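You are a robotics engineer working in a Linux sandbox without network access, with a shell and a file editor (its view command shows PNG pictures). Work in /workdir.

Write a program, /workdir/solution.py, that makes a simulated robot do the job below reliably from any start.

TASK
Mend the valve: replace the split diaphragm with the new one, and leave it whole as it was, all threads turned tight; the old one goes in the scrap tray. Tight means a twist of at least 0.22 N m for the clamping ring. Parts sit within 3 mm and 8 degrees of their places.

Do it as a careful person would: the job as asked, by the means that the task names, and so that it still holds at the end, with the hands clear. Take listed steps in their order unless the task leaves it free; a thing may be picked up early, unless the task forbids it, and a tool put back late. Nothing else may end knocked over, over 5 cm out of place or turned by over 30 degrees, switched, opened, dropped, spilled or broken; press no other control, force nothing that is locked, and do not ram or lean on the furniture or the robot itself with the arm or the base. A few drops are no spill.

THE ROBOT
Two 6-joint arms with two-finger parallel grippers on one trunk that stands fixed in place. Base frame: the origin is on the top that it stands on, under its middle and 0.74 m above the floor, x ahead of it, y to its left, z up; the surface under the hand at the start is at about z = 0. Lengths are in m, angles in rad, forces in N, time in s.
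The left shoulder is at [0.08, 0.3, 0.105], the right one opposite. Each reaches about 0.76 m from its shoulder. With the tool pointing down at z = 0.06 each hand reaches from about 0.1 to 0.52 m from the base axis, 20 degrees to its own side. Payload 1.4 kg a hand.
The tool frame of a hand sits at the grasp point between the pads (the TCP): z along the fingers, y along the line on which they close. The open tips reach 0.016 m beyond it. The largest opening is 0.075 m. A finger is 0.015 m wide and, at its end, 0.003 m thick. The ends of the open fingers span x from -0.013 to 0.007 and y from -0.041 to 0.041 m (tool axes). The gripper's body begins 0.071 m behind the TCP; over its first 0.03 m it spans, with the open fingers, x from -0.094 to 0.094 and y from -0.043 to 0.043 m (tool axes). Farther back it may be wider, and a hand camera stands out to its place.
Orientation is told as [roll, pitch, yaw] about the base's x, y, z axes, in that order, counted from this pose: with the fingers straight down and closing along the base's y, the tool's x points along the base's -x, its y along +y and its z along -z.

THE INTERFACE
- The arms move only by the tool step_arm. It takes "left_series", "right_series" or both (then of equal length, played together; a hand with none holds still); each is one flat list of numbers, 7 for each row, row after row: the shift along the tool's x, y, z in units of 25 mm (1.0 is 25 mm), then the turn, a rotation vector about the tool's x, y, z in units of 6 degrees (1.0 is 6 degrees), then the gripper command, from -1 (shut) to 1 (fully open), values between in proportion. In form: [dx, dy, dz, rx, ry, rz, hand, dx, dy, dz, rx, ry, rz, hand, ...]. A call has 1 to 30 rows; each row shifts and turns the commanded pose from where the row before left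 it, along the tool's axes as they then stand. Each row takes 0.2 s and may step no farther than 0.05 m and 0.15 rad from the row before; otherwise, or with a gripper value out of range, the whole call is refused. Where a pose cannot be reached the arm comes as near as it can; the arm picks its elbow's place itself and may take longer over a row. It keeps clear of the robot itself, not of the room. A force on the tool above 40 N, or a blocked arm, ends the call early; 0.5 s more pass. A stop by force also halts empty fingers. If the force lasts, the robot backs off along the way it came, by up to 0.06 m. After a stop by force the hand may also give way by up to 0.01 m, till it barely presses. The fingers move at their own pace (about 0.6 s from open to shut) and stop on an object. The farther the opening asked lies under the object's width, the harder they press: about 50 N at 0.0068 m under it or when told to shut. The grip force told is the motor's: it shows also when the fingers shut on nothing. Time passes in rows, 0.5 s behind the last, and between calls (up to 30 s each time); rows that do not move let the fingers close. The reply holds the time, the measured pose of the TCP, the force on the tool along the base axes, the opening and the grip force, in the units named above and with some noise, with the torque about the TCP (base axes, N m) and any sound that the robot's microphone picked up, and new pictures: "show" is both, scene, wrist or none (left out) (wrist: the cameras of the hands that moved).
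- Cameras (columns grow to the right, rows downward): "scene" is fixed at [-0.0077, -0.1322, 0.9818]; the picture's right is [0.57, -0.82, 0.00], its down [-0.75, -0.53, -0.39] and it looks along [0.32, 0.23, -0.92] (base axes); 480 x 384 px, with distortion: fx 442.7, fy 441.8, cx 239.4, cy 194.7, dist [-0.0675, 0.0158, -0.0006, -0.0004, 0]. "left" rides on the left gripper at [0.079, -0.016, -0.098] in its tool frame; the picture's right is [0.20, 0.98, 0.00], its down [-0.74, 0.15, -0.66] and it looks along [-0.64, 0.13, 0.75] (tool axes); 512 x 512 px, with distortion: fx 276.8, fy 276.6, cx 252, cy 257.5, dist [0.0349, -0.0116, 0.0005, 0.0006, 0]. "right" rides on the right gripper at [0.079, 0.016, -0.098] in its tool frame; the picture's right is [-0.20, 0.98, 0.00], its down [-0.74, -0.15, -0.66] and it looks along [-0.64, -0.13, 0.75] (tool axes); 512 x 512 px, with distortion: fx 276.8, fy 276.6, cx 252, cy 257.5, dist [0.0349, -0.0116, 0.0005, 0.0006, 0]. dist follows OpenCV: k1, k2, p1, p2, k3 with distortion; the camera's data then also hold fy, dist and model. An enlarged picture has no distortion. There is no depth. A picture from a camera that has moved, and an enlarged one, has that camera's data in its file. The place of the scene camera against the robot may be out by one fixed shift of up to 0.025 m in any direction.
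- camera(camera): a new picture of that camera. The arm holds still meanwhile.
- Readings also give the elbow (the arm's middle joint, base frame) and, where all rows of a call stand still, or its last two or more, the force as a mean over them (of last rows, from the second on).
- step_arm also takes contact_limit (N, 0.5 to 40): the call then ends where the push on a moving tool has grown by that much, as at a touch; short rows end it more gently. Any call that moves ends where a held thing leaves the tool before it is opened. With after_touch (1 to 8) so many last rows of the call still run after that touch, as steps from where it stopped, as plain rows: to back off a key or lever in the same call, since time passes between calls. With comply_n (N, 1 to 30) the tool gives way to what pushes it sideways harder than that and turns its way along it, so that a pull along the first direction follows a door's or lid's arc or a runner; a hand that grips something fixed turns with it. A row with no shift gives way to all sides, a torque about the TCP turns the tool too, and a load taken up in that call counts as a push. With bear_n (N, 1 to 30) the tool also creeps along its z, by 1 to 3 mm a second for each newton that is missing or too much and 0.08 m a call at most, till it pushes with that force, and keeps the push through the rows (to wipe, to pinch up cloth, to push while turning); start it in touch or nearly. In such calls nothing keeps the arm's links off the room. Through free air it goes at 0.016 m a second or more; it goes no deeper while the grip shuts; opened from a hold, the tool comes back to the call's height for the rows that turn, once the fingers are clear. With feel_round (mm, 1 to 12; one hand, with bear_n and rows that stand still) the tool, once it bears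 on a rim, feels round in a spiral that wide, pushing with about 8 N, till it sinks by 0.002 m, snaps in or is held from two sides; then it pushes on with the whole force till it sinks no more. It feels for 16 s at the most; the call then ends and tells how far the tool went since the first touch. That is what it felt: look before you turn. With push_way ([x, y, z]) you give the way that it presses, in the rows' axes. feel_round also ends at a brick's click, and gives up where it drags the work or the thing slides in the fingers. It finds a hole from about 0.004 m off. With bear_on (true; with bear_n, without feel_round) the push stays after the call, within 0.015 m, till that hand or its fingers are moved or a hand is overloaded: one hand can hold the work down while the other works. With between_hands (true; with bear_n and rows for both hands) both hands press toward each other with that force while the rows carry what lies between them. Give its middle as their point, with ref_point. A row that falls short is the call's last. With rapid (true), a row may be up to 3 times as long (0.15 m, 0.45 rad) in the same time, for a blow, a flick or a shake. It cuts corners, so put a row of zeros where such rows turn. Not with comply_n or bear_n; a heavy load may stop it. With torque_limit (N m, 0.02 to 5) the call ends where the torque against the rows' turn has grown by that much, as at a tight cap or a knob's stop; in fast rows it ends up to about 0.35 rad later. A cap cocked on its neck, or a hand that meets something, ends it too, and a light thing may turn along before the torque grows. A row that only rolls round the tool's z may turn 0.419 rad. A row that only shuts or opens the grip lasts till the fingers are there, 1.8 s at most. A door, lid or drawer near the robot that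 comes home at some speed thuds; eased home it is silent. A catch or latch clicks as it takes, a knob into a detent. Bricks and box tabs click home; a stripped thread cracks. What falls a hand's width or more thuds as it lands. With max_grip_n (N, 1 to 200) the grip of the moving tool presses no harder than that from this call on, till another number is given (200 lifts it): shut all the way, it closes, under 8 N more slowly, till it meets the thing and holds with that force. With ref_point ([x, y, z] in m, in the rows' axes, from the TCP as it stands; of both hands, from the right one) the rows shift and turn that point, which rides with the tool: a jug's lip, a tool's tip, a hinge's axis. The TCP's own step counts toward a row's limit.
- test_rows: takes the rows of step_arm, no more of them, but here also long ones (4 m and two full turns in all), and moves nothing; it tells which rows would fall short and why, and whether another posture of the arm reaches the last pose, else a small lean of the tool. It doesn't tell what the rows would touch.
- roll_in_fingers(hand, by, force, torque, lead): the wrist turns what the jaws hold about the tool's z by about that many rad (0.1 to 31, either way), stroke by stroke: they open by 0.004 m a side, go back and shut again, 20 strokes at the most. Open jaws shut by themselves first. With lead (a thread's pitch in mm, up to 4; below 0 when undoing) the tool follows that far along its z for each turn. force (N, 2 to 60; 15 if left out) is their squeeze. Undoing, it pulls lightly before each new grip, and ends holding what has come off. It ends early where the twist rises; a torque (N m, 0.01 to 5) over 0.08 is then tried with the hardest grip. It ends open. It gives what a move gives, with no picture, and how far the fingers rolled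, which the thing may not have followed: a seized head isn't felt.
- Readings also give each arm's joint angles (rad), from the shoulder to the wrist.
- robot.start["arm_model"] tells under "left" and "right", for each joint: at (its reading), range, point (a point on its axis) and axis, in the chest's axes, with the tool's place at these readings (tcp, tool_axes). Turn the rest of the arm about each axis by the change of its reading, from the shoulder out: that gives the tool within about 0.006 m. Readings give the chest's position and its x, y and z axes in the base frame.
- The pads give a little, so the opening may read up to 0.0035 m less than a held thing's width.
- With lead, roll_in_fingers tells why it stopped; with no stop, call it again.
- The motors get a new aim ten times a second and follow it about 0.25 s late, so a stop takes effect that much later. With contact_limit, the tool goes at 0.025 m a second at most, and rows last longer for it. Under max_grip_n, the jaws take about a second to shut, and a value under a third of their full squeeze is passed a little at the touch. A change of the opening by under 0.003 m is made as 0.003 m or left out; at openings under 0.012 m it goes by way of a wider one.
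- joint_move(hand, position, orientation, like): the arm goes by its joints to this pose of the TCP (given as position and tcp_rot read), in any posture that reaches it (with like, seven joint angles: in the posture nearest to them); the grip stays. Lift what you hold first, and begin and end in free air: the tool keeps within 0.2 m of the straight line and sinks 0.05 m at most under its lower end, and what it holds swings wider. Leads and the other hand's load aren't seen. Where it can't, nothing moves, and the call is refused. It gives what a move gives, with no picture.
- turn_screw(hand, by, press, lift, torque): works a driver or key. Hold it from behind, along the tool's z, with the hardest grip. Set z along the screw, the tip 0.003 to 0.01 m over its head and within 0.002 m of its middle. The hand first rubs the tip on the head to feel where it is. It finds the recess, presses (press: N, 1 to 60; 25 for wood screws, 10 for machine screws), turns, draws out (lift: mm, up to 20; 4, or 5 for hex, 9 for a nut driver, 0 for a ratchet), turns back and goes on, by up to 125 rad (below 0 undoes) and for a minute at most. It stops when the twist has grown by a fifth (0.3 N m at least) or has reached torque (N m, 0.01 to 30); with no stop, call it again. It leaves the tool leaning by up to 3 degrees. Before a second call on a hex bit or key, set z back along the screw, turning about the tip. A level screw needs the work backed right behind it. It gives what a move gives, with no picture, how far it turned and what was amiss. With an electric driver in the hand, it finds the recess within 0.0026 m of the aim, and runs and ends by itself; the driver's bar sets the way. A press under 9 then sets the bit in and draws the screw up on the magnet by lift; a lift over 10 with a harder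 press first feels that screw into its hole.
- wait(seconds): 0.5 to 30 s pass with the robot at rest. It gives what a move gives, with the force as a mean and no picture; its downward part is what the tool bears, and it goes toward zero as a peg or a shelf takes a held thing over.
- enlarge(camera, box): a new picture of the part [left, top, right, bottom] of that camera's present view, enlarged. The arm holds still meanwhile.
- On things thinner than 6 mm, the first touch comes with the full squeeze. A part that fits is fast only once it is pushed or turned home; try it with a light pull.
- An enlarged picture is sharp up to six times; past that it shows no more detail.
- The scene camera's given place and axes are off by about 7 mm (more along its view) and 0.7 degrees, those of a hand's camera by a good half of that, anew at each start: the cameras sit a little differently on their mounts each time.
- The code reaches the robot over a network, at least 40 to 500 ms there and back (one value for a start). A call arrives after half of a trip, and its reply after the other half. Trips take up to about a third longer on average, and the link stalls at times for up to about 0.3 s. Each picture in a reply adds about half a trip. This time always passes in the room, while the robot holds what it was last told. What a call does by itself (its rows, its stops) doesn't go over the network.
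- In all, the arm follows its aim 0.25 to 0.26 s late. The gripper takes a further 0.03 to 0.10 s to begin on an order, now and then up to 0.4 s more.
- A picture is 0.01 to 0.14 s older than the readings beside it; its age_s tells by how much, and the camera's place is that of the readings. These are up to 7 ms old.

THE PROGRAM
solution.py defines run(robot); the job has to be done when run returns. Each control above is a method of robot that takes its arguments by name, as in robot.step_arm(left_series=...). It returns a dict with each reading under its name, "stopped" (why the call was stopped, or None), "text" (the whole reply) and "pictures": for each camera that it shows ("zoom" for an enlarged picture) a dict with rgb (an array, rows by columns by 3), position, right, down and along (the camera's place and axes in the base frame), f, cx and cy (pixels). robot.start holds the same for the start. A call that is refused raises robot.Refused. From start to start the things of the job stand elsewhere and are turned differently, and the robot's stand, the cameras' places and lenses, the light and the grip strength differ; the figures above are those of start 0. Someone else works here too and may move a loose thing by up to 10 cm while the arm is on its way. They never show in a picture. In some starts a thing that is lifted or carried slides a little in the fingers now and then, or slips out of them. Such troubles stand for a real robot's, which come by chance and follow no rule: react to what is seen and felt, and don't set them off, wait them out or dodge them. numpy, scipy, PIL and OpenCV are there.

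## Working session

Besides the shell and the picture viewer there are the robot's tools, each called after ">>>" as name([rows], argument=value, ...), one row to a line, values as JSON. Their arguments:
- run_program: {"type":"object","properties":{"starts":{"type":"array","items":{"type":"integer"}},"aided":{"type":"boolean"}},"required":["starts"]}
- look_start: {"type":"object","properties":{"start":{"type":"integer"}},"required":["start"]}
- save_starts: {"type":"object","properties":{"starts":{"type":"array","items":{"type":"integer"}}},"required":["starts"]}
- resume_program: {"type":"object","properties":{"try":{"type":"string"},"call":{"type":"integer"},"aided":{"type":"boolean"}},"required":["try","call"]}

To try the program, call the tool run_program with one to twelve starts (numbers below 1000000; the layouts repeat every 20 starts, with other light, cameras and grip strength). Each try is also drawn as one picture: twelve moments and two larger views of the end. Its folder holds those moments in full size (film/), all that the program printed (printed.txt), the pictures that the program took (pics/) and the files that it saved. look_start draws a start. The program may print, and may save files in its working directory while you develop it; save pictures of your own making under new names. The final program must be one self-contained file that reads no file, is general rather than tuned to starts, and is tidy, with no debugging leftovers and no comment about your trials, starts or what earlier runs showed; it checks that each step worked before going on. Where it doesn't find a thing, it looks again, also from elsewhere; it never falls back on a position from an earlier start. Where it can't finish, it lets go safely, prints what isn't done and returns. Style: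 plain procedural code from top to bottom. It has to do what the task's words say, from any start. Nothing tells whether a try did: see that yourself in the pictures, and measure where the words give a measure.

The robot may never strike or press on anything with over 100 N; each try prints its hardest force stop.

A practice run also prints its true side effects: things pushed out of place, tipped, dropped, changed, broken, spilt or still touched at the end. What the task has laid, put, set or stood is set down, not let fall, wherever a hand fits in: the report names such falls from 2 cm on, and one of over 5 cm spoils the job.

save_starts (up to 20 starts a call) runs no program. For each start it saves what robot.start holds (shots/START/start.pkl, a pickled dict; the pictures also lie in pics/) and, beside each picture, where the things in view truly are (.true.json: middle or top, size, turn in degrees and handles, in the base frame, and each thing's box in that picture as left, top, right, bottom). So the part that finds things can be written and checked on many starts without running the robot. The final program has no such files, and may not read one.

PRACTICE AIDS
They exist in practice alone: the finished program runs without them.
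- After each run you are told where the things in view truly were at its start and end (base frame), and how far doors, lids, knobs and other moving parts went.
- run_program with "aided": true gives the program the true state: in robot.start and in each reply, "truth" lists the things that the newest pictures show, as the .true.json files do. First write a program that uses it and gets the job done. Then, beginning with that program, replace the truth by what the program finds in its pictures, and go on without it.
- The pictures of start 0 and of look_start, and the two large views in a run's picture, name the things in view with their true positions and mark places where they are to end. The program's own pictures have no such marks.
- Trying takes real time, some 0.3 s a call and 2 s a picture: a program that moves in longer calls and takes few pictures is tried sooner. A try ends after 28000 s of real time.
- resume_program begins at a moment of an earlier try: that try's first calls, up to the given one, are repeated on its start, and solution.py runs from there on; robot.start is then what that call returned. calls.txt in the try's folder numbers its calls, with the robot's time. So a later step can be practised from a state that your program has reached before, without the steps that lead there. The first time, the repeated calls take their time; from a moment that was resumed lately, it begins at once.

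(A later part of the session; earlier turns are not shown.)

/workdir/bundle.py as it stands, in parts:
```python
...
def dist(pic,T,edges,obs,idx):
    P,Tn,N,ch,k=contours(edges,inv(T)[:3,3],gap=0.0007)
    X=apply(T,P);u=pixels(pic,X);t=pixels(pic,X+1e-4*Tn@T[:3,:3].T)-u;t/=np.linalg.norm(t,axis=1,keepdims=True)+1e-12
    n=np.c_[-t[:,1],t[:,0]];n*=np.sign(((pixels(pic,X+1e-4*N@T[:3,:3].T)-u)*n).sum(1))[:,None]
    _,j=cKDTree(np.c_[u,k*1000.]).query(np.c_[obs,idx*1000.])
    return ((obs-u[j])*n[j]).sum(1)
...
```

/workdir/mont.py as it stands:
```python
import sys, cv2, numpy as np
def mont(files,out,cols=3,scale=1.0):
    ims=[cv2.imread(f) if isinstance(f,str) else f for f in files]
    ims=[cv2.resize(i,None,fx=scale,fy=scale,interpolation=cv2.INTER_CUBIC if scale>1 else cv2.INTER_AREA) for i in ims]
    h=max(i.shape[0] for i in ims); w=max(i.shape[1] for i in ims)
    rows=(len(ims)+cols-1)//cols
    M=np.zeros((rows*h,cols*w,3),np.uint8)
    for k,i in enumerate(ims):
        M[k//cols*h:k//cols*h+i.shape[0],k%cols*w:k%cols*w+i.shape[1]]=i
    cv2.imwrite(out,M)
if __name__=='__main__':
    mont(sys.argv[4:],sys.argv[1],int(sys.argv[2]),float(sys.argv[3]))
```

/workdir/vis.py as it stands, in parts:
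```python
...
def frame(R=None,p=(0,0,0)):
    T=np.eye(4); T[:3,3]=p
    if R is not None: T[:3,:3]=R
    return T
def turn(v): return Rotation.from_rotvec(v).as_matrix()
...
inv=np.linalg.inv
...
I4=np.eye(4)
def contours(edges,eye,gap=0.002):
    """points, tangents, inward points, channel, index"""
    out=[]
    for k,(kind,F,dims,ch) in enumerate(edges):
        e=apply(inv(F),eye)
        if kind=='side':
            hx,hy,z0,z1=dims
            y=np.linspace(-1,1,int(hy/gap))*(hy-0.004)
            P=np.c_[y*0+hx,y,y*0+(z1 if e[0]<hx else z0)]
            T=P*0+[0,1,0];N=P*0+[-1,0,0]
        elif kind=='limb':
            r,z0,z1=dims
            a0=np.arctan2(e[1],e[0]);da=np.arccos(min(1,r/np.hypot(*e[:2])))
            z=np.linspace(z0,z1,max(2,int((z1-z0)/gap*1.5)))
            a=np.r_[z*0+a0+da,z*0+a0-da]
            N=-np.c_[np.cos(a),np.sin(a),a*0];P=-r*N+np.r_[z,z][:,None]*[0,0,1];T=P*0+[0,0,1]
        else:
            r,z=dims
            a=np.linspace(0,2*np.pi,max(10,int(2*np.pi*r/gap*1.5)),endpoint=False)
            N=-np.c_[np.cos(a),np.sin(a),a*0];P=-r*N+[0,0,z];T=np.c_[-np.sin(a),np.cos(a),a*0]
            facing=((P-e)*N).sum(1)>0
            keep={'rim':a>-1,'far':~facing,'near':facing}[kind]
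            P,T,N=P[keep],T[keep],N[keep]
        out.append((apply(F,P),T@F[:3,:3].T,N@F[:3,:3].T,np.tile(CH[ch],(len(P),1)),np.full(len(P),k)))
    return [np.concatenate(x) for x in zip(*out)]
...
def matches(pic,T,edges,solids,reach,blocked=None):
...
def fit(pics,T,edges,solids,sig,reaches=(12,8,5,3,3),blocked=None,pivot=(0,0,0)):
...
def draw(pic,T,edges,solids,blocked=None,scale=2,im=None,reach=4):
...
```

>>> run_program(starts=[0])

```text
start 0: the program ran to its end; ended at 34 s after 25 calls; force stops 0; side effects: none; picture: runs/006_start0/film.png
truly, at the start (base frame, m): returned valve body middle [0.198, 0.054, 0.024], turned -145.0 degrees; new diaphragm middle [0.281, 0.202, 0.019], turned 41.0 degrees; solenoid coil middle [0.2, 0.051, 0.077], turned -145.0 degrees; clamping ring middle [0.198, 0.054, 0.049], turned -145.0 degrees; coil cap middle [0.198, 0.054, 0.104], turned -145.0 degrees; scrap tray top [0.306, -0.139, 0.004], turned -61.0 degrees; valve repair tray middle [0.298, 0.293, 0.006], turned -94.0 degrees; scrap tray middle [0.306, -0.139, 0.014], turned -61.0 degrees; solenoid valve leaflet middle [0.603, 0.131, 0.133], turned -94.0 degrees
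truly, at the end (base frame, m): returned valve body middle [0.198, 0.054, 0.024], turned -145.0 degrees; new diaphragm middle [0.281, 0.202, 0.019], turned 41.0 degrees; solenoid coil middle [0.2, 0.051, 0.077], turned -145.0 degrees; clamping ring middle [0.198, 0.054, 0.049], turned -145.0 degrees; coil cap middle [0.198, 0.054, 0.104], turned -145.0 degrees; scrap tray top [0.306, -0.139, 0.004], turned -61.0 degrees; scrap tray middle [0.306, -0.139, 0.014], turned -61.0 degrees; valve repair tray middle [0.298, 0.293, 0.006], turned -94.0 degrees; solenoid valve leaflet middle [0.603, 0.131, 0.133], turned -94.0 degrees
```

```bash
cd /workdir; cat > show.py <<'EOF'
import sys,glob,cv2,numpy as np
from mont import mont
# show.py run pattern cols scale [slice]
d=sorted(glob.glob(f'runs/{sys.argv[1]}*'))[-1]
f=sorted(glob.glob(f'{d}/{sys.argv[2]}'))
if len(sys.argv)>5: f=eval('f['+sys.argv[5]+']')
ims=[]
for x in f:
    i=cv2.imread(x)
    if '/pics/' in x: i=(255*(i/255.)**0.65).astype('uint8')
    cv2.putText(i,x.split('/')[-1][:-4],(4,16),0,0.5,(0,255,255),1);ims.append(i)
mont(ims,'v/a.png',int(sys.argv[3]),float(sys.argv[4]));print(d,len(f))
EOF
python3 show.py 006 'pics/*zoom.png' 4 0.9
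```

```text
runs/006_start0 10
```

View /workdir/v/a.png

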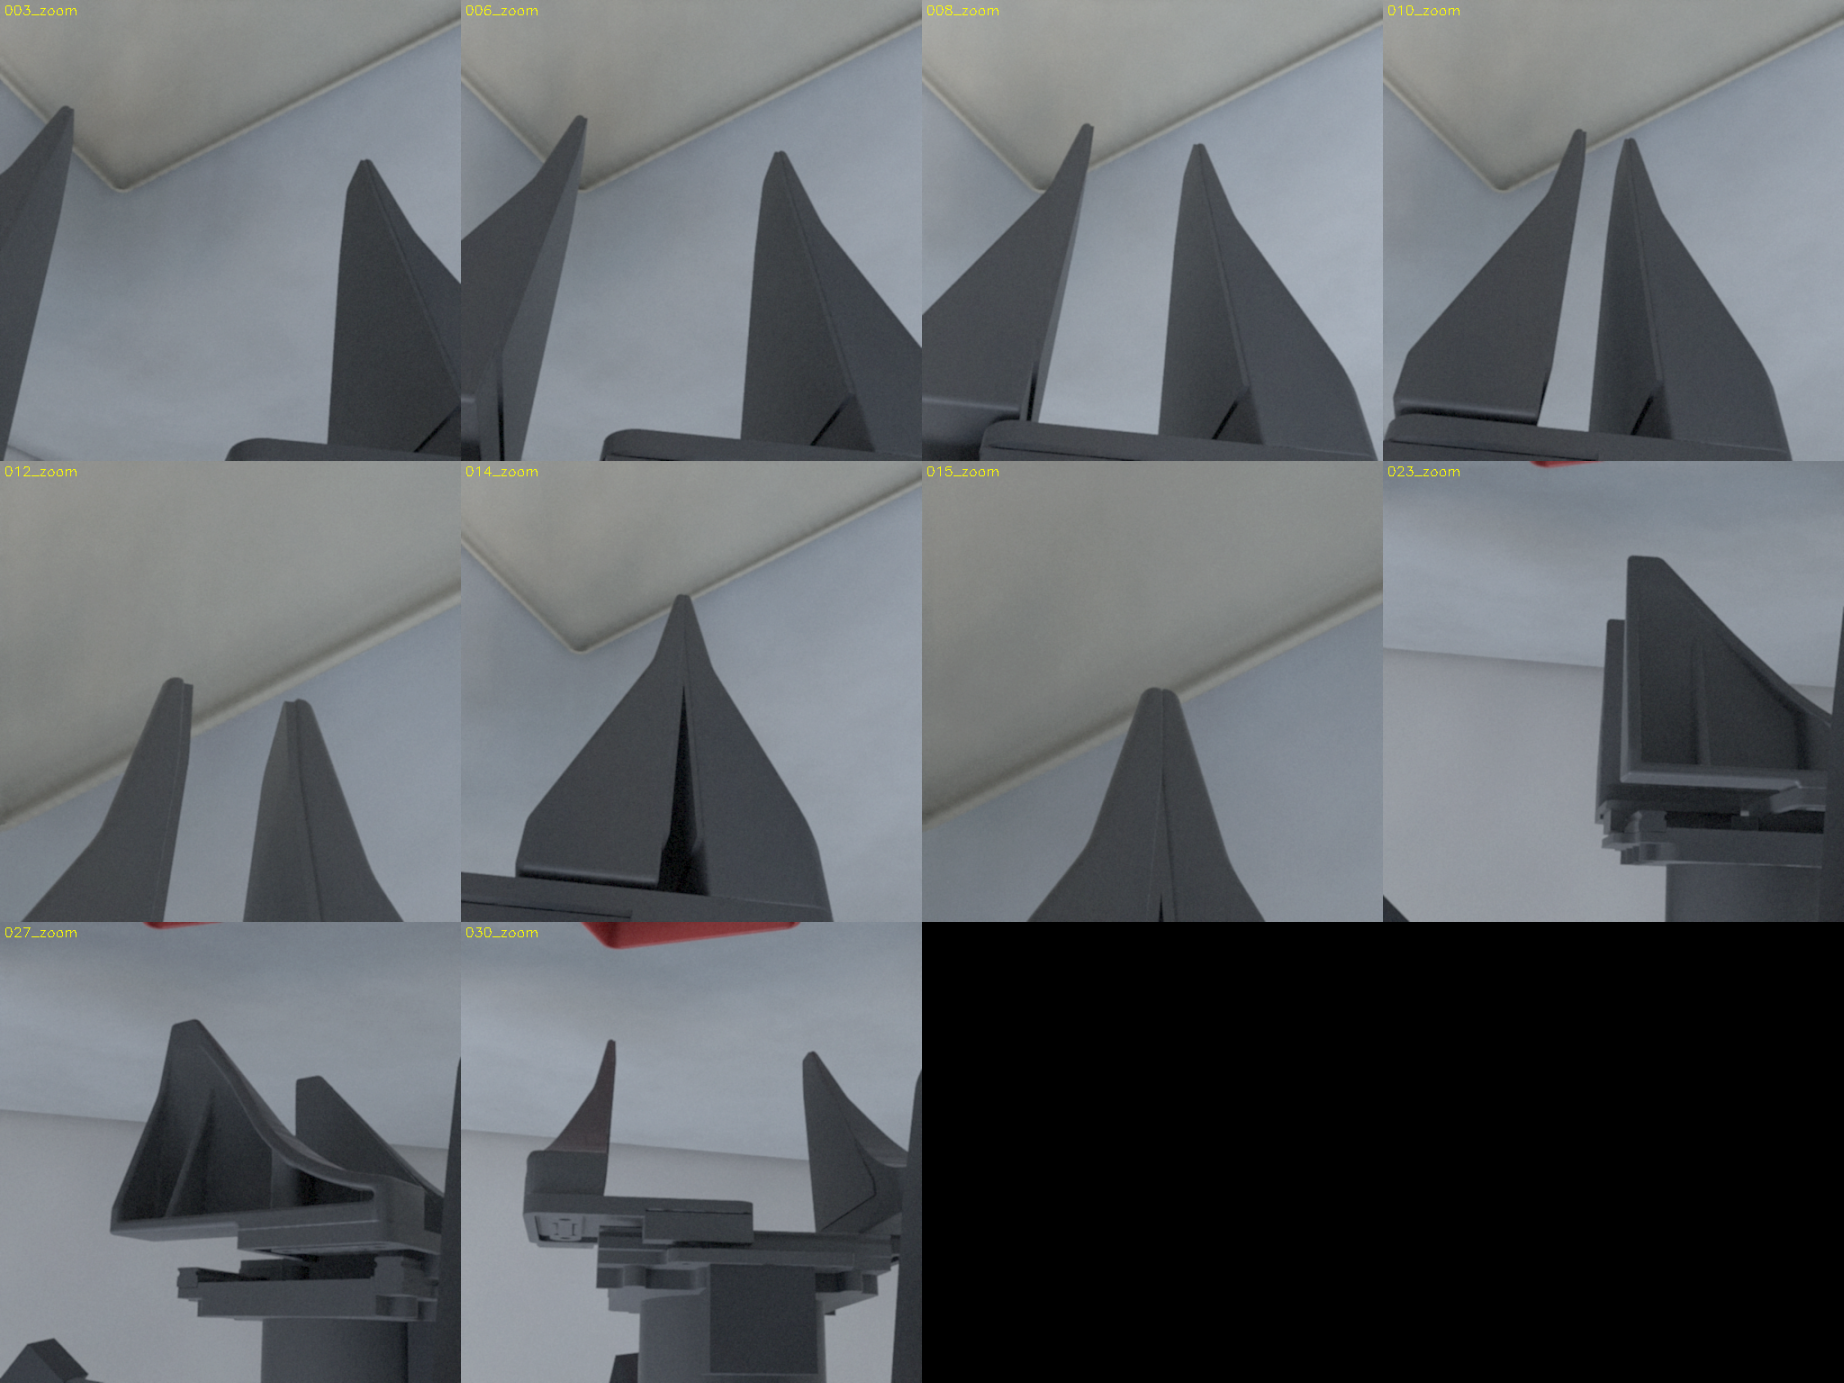

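```bash
cd /workdir; python3 - <<'EOF'
s=open('vis.py').read()
s=s.replace("""        elif kind=='limb':""","""        elif kind=='line':
            a,b,n=np.array(dims,float)
            P=np.linspace(a,b,max(2,int(np.linalg.norm(b-a)/gap*1.5)));T=P*0+(b-a)/np.linalg.norm(b-a);N=P*0+n
        elif kind=='limb':""")
open('vis.py','w').write(s)
EOF
cat > t4.py <<'EOF'
from lib0 import *
from bundle import *
from mont import mont
np.set_printoptions(legacy='1.25')
M=frame(np.array([[ 0.2022,-0.7387,-0.643],[0.9793,0.1532,0.1321],[0.0009,-0.6564,0.7544]]),[.0785,-.0165,-.0987])
F=pickle.load(open('runs/006_start0/F.pkl','rb'))
# hand-picked points (full-size zoom pixels): tip, knee, base knee of the outer front edges
def ray(pic,u): return M[:3,:3]@np.array([(u[0]-pic['cx'])/pic['f'],(u[1]-pic['cy'])/pic['f'],1])
def corners(pic):
    g=cv2.GaussianBlur(pic['rgb'].astype(np.float32).mean(2),(0,0),1)
    m=(g<0.62*np.median(g[:150])).astype(np.uint8)
    c=max(cv2.findContours(m,cv2.RETR_EXTERNAL,cv2.CHAIN_APPROX_NONE)[0],key=len)
    return cv2.approxPolyDP(c,1.8,True)[:,0]
for w,z,z2 in F:
    c=corners(z);print(w)
    for u in c:
        d=ray(z,u);o=M[:3,3]+[.002,.0013,-.002];P=o+d*(0.007-o[0])/d[0]
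        if u[1]<470: print('   ',u,np.round([np.sign(P[1]),(abs(P[1])-w/2)*1000,P[2]*1000],1),end='')
    print()
EOF
python3 t4.py
```

```text
0.0749
    [242 154] [ -1.  -36.   11.1]    [174 183] [ -1.  -22.1  -3.6]    [165 183] [ -1.  -20.3  -4.1]    [160 187] [ -1.  -19.5  -5.6]    [154 186] [ -1.  -18.3  -5.6]    [145 191] [ -1.  -16.7  -7.7]    [134 192] [ -1.  -14.7  -8.5]    [125 188] [ -1.  -12.8  -7.8]    [104 166] [-1.  -7.7 -1.8]    [ 95 161] [-1.  -5.7 -0.6]    [ 91 162] [-1.  -5.  -1.2]    [ 82 151] [-1.  -2.5  2.1]    [ 81 121] [-1.  -0.  13.1]    [ 72 117] [-1.   2.1 14.1]    [ 55 131] [-1.   4.2  7.6]    [ 14 182] [ -1.    7.2 -11.3]    [  0 193] [ -1.    8.6 -15. ]    [ 64 250] [ -1.   -5.6 -27.1]    [ 78 179] [-1.  -3.7 -7.3]    [ 83 178] [-1.  -4.5 -6.8]    [109 203] [ -1.  -10.7 -13. ]    [113 204] [ -1.  -11.4 -13.1]    [115 209] [ -1.  -12.  -14.5]    [120 209] [ -1.  -12.9 -14.3]    [ 80 168] [-1.  -3.3 -3.7]    [ 80 164] [-1.  -3.1 -2.4]    [ 86 163] [-1.  -4.1 -1.8]    [127 208] [ -1.  -14.1 -13.7]    [138 210] [ -1.  -16.2 -13.7]
0.049
    [359 169] [ 1.   1.9 13.3]    [348 170] [ 1.  -0.9 12.1]    [335 207] [ 1.  -5.8 -2.8]    [326 283] [  1.  -10.1 -25.8]    [511 386] [  1.   19.9 -43.5]    [402 251] [  1.    7.  -13.6]
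0.0258
    [  0 349] [ -1.   22.9 -48.5]    [482 439] [  1.  23. -54.]    [472 417] [  1.   22.5 -50.4]    [347 241] [  1.    7.1 -13.2]    [311 160] [ 1.   1.9 13.6]    [301 162] [ 1.  -0.6 12. ]    [290 199] [ 1.  -4.  -2.6]    [280 278] [  1.   -7.1 -26.2]    [265 462] [  1.  -10.6 -61.2]    [128 468] [ -1.    2.6 -63.9]    [172 252] [ -1.    0.9 -23.7]    [182 190] [-1.   0.7 -5.5]    [187 182] [-1.  -0.1 -2.5]    [217 166] [-1.  -6.   4.9]    [187 179] [-1.  -0.  -1.5]    [190 141] [-1.   0.4 12.7]    [181 137] [-1.   2.5 13.7]    [177 140] [-1.   3.3 12.2]    [146 195] [-1.   7.5 -8.9]    [132 194] [-1.  10.1 -9.3]    [119 187] [-1.  12.9 -7.7]    [108 185] [-1.  15.  -7.7]    [124 207] [ -1.   11.  -13.5]    [136 213] [ -1.    8.6 -14.7]
0.0099
    [115 195] [ -1.   21.2 -10.4]    [126 209] [ -1.   18.5 -14. ]    [134 211] [ -1.   17.  -14.2]    [192 180] [-1.   6.9 -1.6]    [195 180] [-1.   6.3 -1.4]    [196 184] [-1.   6.  -2.7]    [180 218] [ -1.    8.3 -14.1]    [ 28 391] [ -1.   25.3 -54.6]    [ 12 438] [ -1.   25.4 -61.5]    [ 14 463] [ -1.   24.3 -64.7]    [434 436] [  1.   23.1 -54.4]    [423 409] [  1.   22.5 -50. ]    [309 236] [  1.    7.2 -13.5]    [281 158] [ 1.   2.7 12.3]    [276 153] [ 1.   1.6 14. ]    [268 155] [ 1.  -0.4 12.6]    [258 193] [ 1.  -2.9 -2.3]    [248 266] [ -1.   -4.9 -24.4]    [171 469] [ -1.    5.1 -63.5]    [187 409] [ -1.    3.8 -54.6]    [223 185] [-1.   0.4 -1.5]    [224 166] [-1.   0.4  5.3]    [229 160] [-1.  -0.6  7.9]    [259 144] [ 1.  -2.4 16.5]    [227 160] [-1.  -0.2  7.8]    [225 147] [-1.   0.4 12.8]    [216 143] [-1.   2.5 13.8]    [211 148] [-1.   3.5 11.4]    [202 168] [-1.   5.1  3.2]    [195 175] [-1.   6.4  0.3]    [179 179] [-1.   9.6 -2. ]    [169 185] [-1.  11.4 -4.5]    [165 184] [-1.  12.2 -4.4]    [165 187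] [-1.  12.1 -5.4]    [160 190] [-1.  12.9 -6.6]    [153 189] [-1.  14.3 -6.7]    [146 196] [-1.  15.4 -9.2]    [142 194] [-1.  16.2 -8.8]    [123 196] [ -1.   19.6 -10.3]    [119 193] [-1.  20.5 -9.6]
0.0
    [253 148] [ 1.   1.1 14.4]    [241 148] [-1.   1.7 13.5]    [233 157] [-1.   3.5  9.3]    [203 171] [-1.   9.8  2.2]    [194 172] [-1.  11.6  1.3]    [178 182] [-1.  14.6 -3. ]    [153 189] [-1.  19.3 -6.7]    [149 194] [-1.  19.8 -8.4]    [128 197] [ -1.   23.6 -10.4]    [114 193] [-1.  26.4 -9.8]    [123 207] [ -1.   24.1 -13.5]    [135 211] [ -1.   21.7 -14.2]    [233 160] [-1.   3.4  8.2]    [234 164] [-1.   3.2  6.7]    [222 198] [-1.   5.4 -5.9]    [210 225] [ -1.    7.4 -14.8]    [ 76 393] [ -1.   24.1 -54.1]    [ 61 444] [ -1.   24.3 -61.6]    [ 60 461] [ -1.   23.9 -63.9]    [ 57 463] [ -1.   24.2 -64.2]    [  0 457] [ -1.   31.  -64.1]    [397 436] [  1.   22.2 -55.1]    [387 408] [  1.   21.5 -50.6]    [372 380] [  1.   19.9 -45.8]    [281 235] [  1.    6.5 -14.5]
```

```bash
cd /workdir; cat > t4.py <<'EOF'
from lib0 import *
from bundle import *
from mont import mont
from scipy.optimize import least_squares
np.set_printoptions(legacy='1.25')
M=frame(np.array([[ 0.2022,-0.7387,-0.643],[0.9793,0.1532,0.1321],[0.0009,-0.6564,0.7544]]),[.0785,-.0165,-.0987])
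U,_,Vt=np.linalg.svd(M[:3,:3]);M[:3,:3]=U@Vt
F=pickle.load(open('runs/006_start0/F.pkl','rb'))
def fing(p,w):
    e=[]
    for s in(1,-1):
        A=np.array([.007,s*(w/2+p['ya']),.016]);B=np.array([p['xb'],s*(w/2+p['yb']),p['zb']]);C=np.array([p['xc'],s*(w/2+p['yc']),p['zc']])
        e+=[('line',I4,(A+(B-A)*.06,A+(B-A)*.92,[0,-s,0]),'dark'),('line',I4,(B+(C-B)*.06,B+(C-B)*.85,[0,-s,0]),'dark')]
        e+=[('line',I4,([.007,s*(w/2+.0007),.016],[.007,s*(w/2+.0013),.016],[0,0,-1]),'dark')]
        if s>0 and w>0.02:
            e+=[('line',I4,([p['xd'],w/2,.0155],[p['xe'],w/2,.002],[0,1,0]),'dark')][:0]
    return e,[]
p=dict(ya=.0019,xb=.007,yb=.0071,zb=-.0115,xc=.007,yc=.0225,zc=-.048,xd=-.003,xe=-.013)
keys=['ya','xb','yb','zb','xc','yc'];T0=inv(frame(None,[.002,.0013,-.0002])@M)
x=np.zeros(12)
def un(x): return dict(p,**{k:p[k]+x[i] for i,k in enumerate(keys)}),T0@frame(turn(x[9:]),x[6:9])
for reach in(8,5,3,3):
    q,T=un(x);obs=[]
    for w,z,_ in F[:4]:
        P,u,n,d,st,idx=matches(z,T,*fing(q,w),reach);ok=st>.1;obs.append(((u+d[:,None]*n)[ok],idx[ok]))
    def res(x):
        q,T=un(x)
        return np.r_[np.concatenate([dist(z,T,fing(q,w)[0],*o) for (w,z,_),o in zip(F,obs)]),x[:6]/.002,x[6:9]/.005,x[9:]/.001]
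    r=least_squares(res,x,loss='cauchy',f_scale=.5,x_scale=.001,diff_step=None);x=r.x
q,T=un(x);print({k:round(v*1000,2) for k,v in q.items()},np.median(np.abs(r.fun)));print(inv(T))
ims=[draw(z,T,*fing(q,w),scale=1) for w,z,_ in F[:4]]
out=[]
for s in range(20):
    st=pickle.load(open(f'shots/{s}/start.pkl','rb'));pic=st['pictures']['left']
    e,so=fing(q,st['left_width'])
    best=max((fit([pic],inv(M)@frame(None,d),e,so,[.004]*3+[.005]*3,(12,8,5,3,2)) for d in [[0,0,0],[.004,0,.003],[-.004,0,-.003]]),key=lambda a:a[1])
    T,g,rms,sd=best
    o=np.r_[(inv(T)[:3,3]-M[:3,3])*1000,np.degrees(Rot.from_matrix(inv(T)[:3,:3]@M[:3,:3].T).as_rotvec())];out.append(o)
    print(s,round(g,2),round(rms,2),np.round(o,2),np.round(sd*1000,2))
    if s<8: ims.append(draw(pic,T,e,so,scale=1))
print(np.mean(out,0),np.std(out,0))
mont(ims,'v/a.png',4,.8)
EOF
python3 t4.py
```

```text
{'ya': 2.98, 'xb': 7.24, 'yb': 7.74, 'zb': -11.09, 'xc': 7.39, 'yc': 23.22, 'zc': -48.0, 'xd': -3.0, 'xe': -13.0} 0.12637391722075458
[[ 0.2021 -0.7387 -0.643   0.0815]
 [ 0.9794  0.1537  0.1312 -0.0149]
 [ 0.0019 -0.6563  0.7545 -0.0997]
 [ 0.      0.      0.      1.    ]]
0 1.0 0.12 [ 2.92  1.52 -1.16  0.04  0.04 -0.04] [0.25 0.14 0.69 2.84 3.   4.18]
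1 1.0 0.16 [-3.28  0.37  3.5  -0.35 -0.05  0.25] [0.25 0.16 0.8  2.86 3.13 4.31]
2 0.99 0.12 [ 4.47  3.56  4.23 -0.01  0.16  0.01] [0.25 0.14 0.66 2.75 3.04 4.26]
3 1.0 0.11 [-1.95  1.72  7.18  0.21 -0.23 -0.14] [0.23 0.14 0.66 2.77 2.89 4.18]
4 0.99 0.12 [-0.59  2.94  9.47 -0.36 -0.02  0.22] [0.22 0.15 0.64 2.74 2.95 4.26]
5 1.0 0.13 [ 0.72  0.47  1.45  0.11 -0.28 -0.05] [0.25 0.14 0.73 2.84 3.06 4.24]
6 1.0 0.27 [ 1.41  2.26  0.65 -0.05 -0.09  0.04] [0.24 0.14 0.68 2.9  3.03 4.16]
7 0.99 0.11 [-2.71 -4.58  6.87 -0.13 -0.22  0.09] [0.23 0.14 0.65 2.78 2.87 4.12]
8 0.95 0.17 [ 2.18  0.01 -0.38  0.12 -0.21 -0.06] [0.34 0.16 1.13 2.96 4.03 4.54]
9 1.0 0.23 [ 5.25 -1.17  4.04  0.14 -0.32 -0.1 ] [0.26 0.15 0.73 2.82 3.26 4.41]
10 0.98 0.14 [-2.76 -1.92 -0.76  0.27  0.01 -0.15] [0.24 0.15 0.72 2.93 2.95 4.11]
11 0.99 0.12 [ 3.18  3.62 -1.37 -0.1  -0.11 -0.01] [0.25 0.15 0.74 2.86 3.12 4.29]
12 0.99 0.21 [ 1.93  1.01  0.93 -0.39 -0.31  0.14] [0.28 0.15 0.84 2.9  3.36 4.38]
13 0.99 0.12 [3.61 0.83 2.86 0.08 0.01 0.02] [0.25 0.14 0.67 2.82 3.06 4.23]
14 0.99 0.11 [ 3.01  2.86  4.13 -0.08 -0.06  0.01] [0.24 0.14 0.65 2.75 2.96 4.2 ]
15 1.0 0.18 [ 5.01  0.15  1.91  0.14 -0.07 -0.11] [0.27 0.15 0.79 2.8  3.34 4.46]
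16 1.0 0.19 [ 4.2   1.5   7.22  0.25 -0.36 -0.16] [0.25 0.15 0.7  2.77 3.23 4.4 ]
17 1.0 0.1 [ 1.01 -3.02  2.83 -0.15 -0.14  0.02] [0.25 0.14 0.69 2.8  3.02 4.23]
18 1.0 0.19 [ 0.19 -0.27 -0.38 -0.15 -0.29  0.05] [0.26 0.16 0.79 2.92 3.18 4.31]
19 0.99 0.12 [-2.41 -0.74  6.31  0.06 -0.27 -0.03] [0.22 0.14 0.65 2.82 2.9  4.13]
[ 1.2694  0.556   2.9774 -0.0186 -0.1399 -0.0002] [2.7076 2.0845 3.1146 0.1919 0.1407 0.1109]
```

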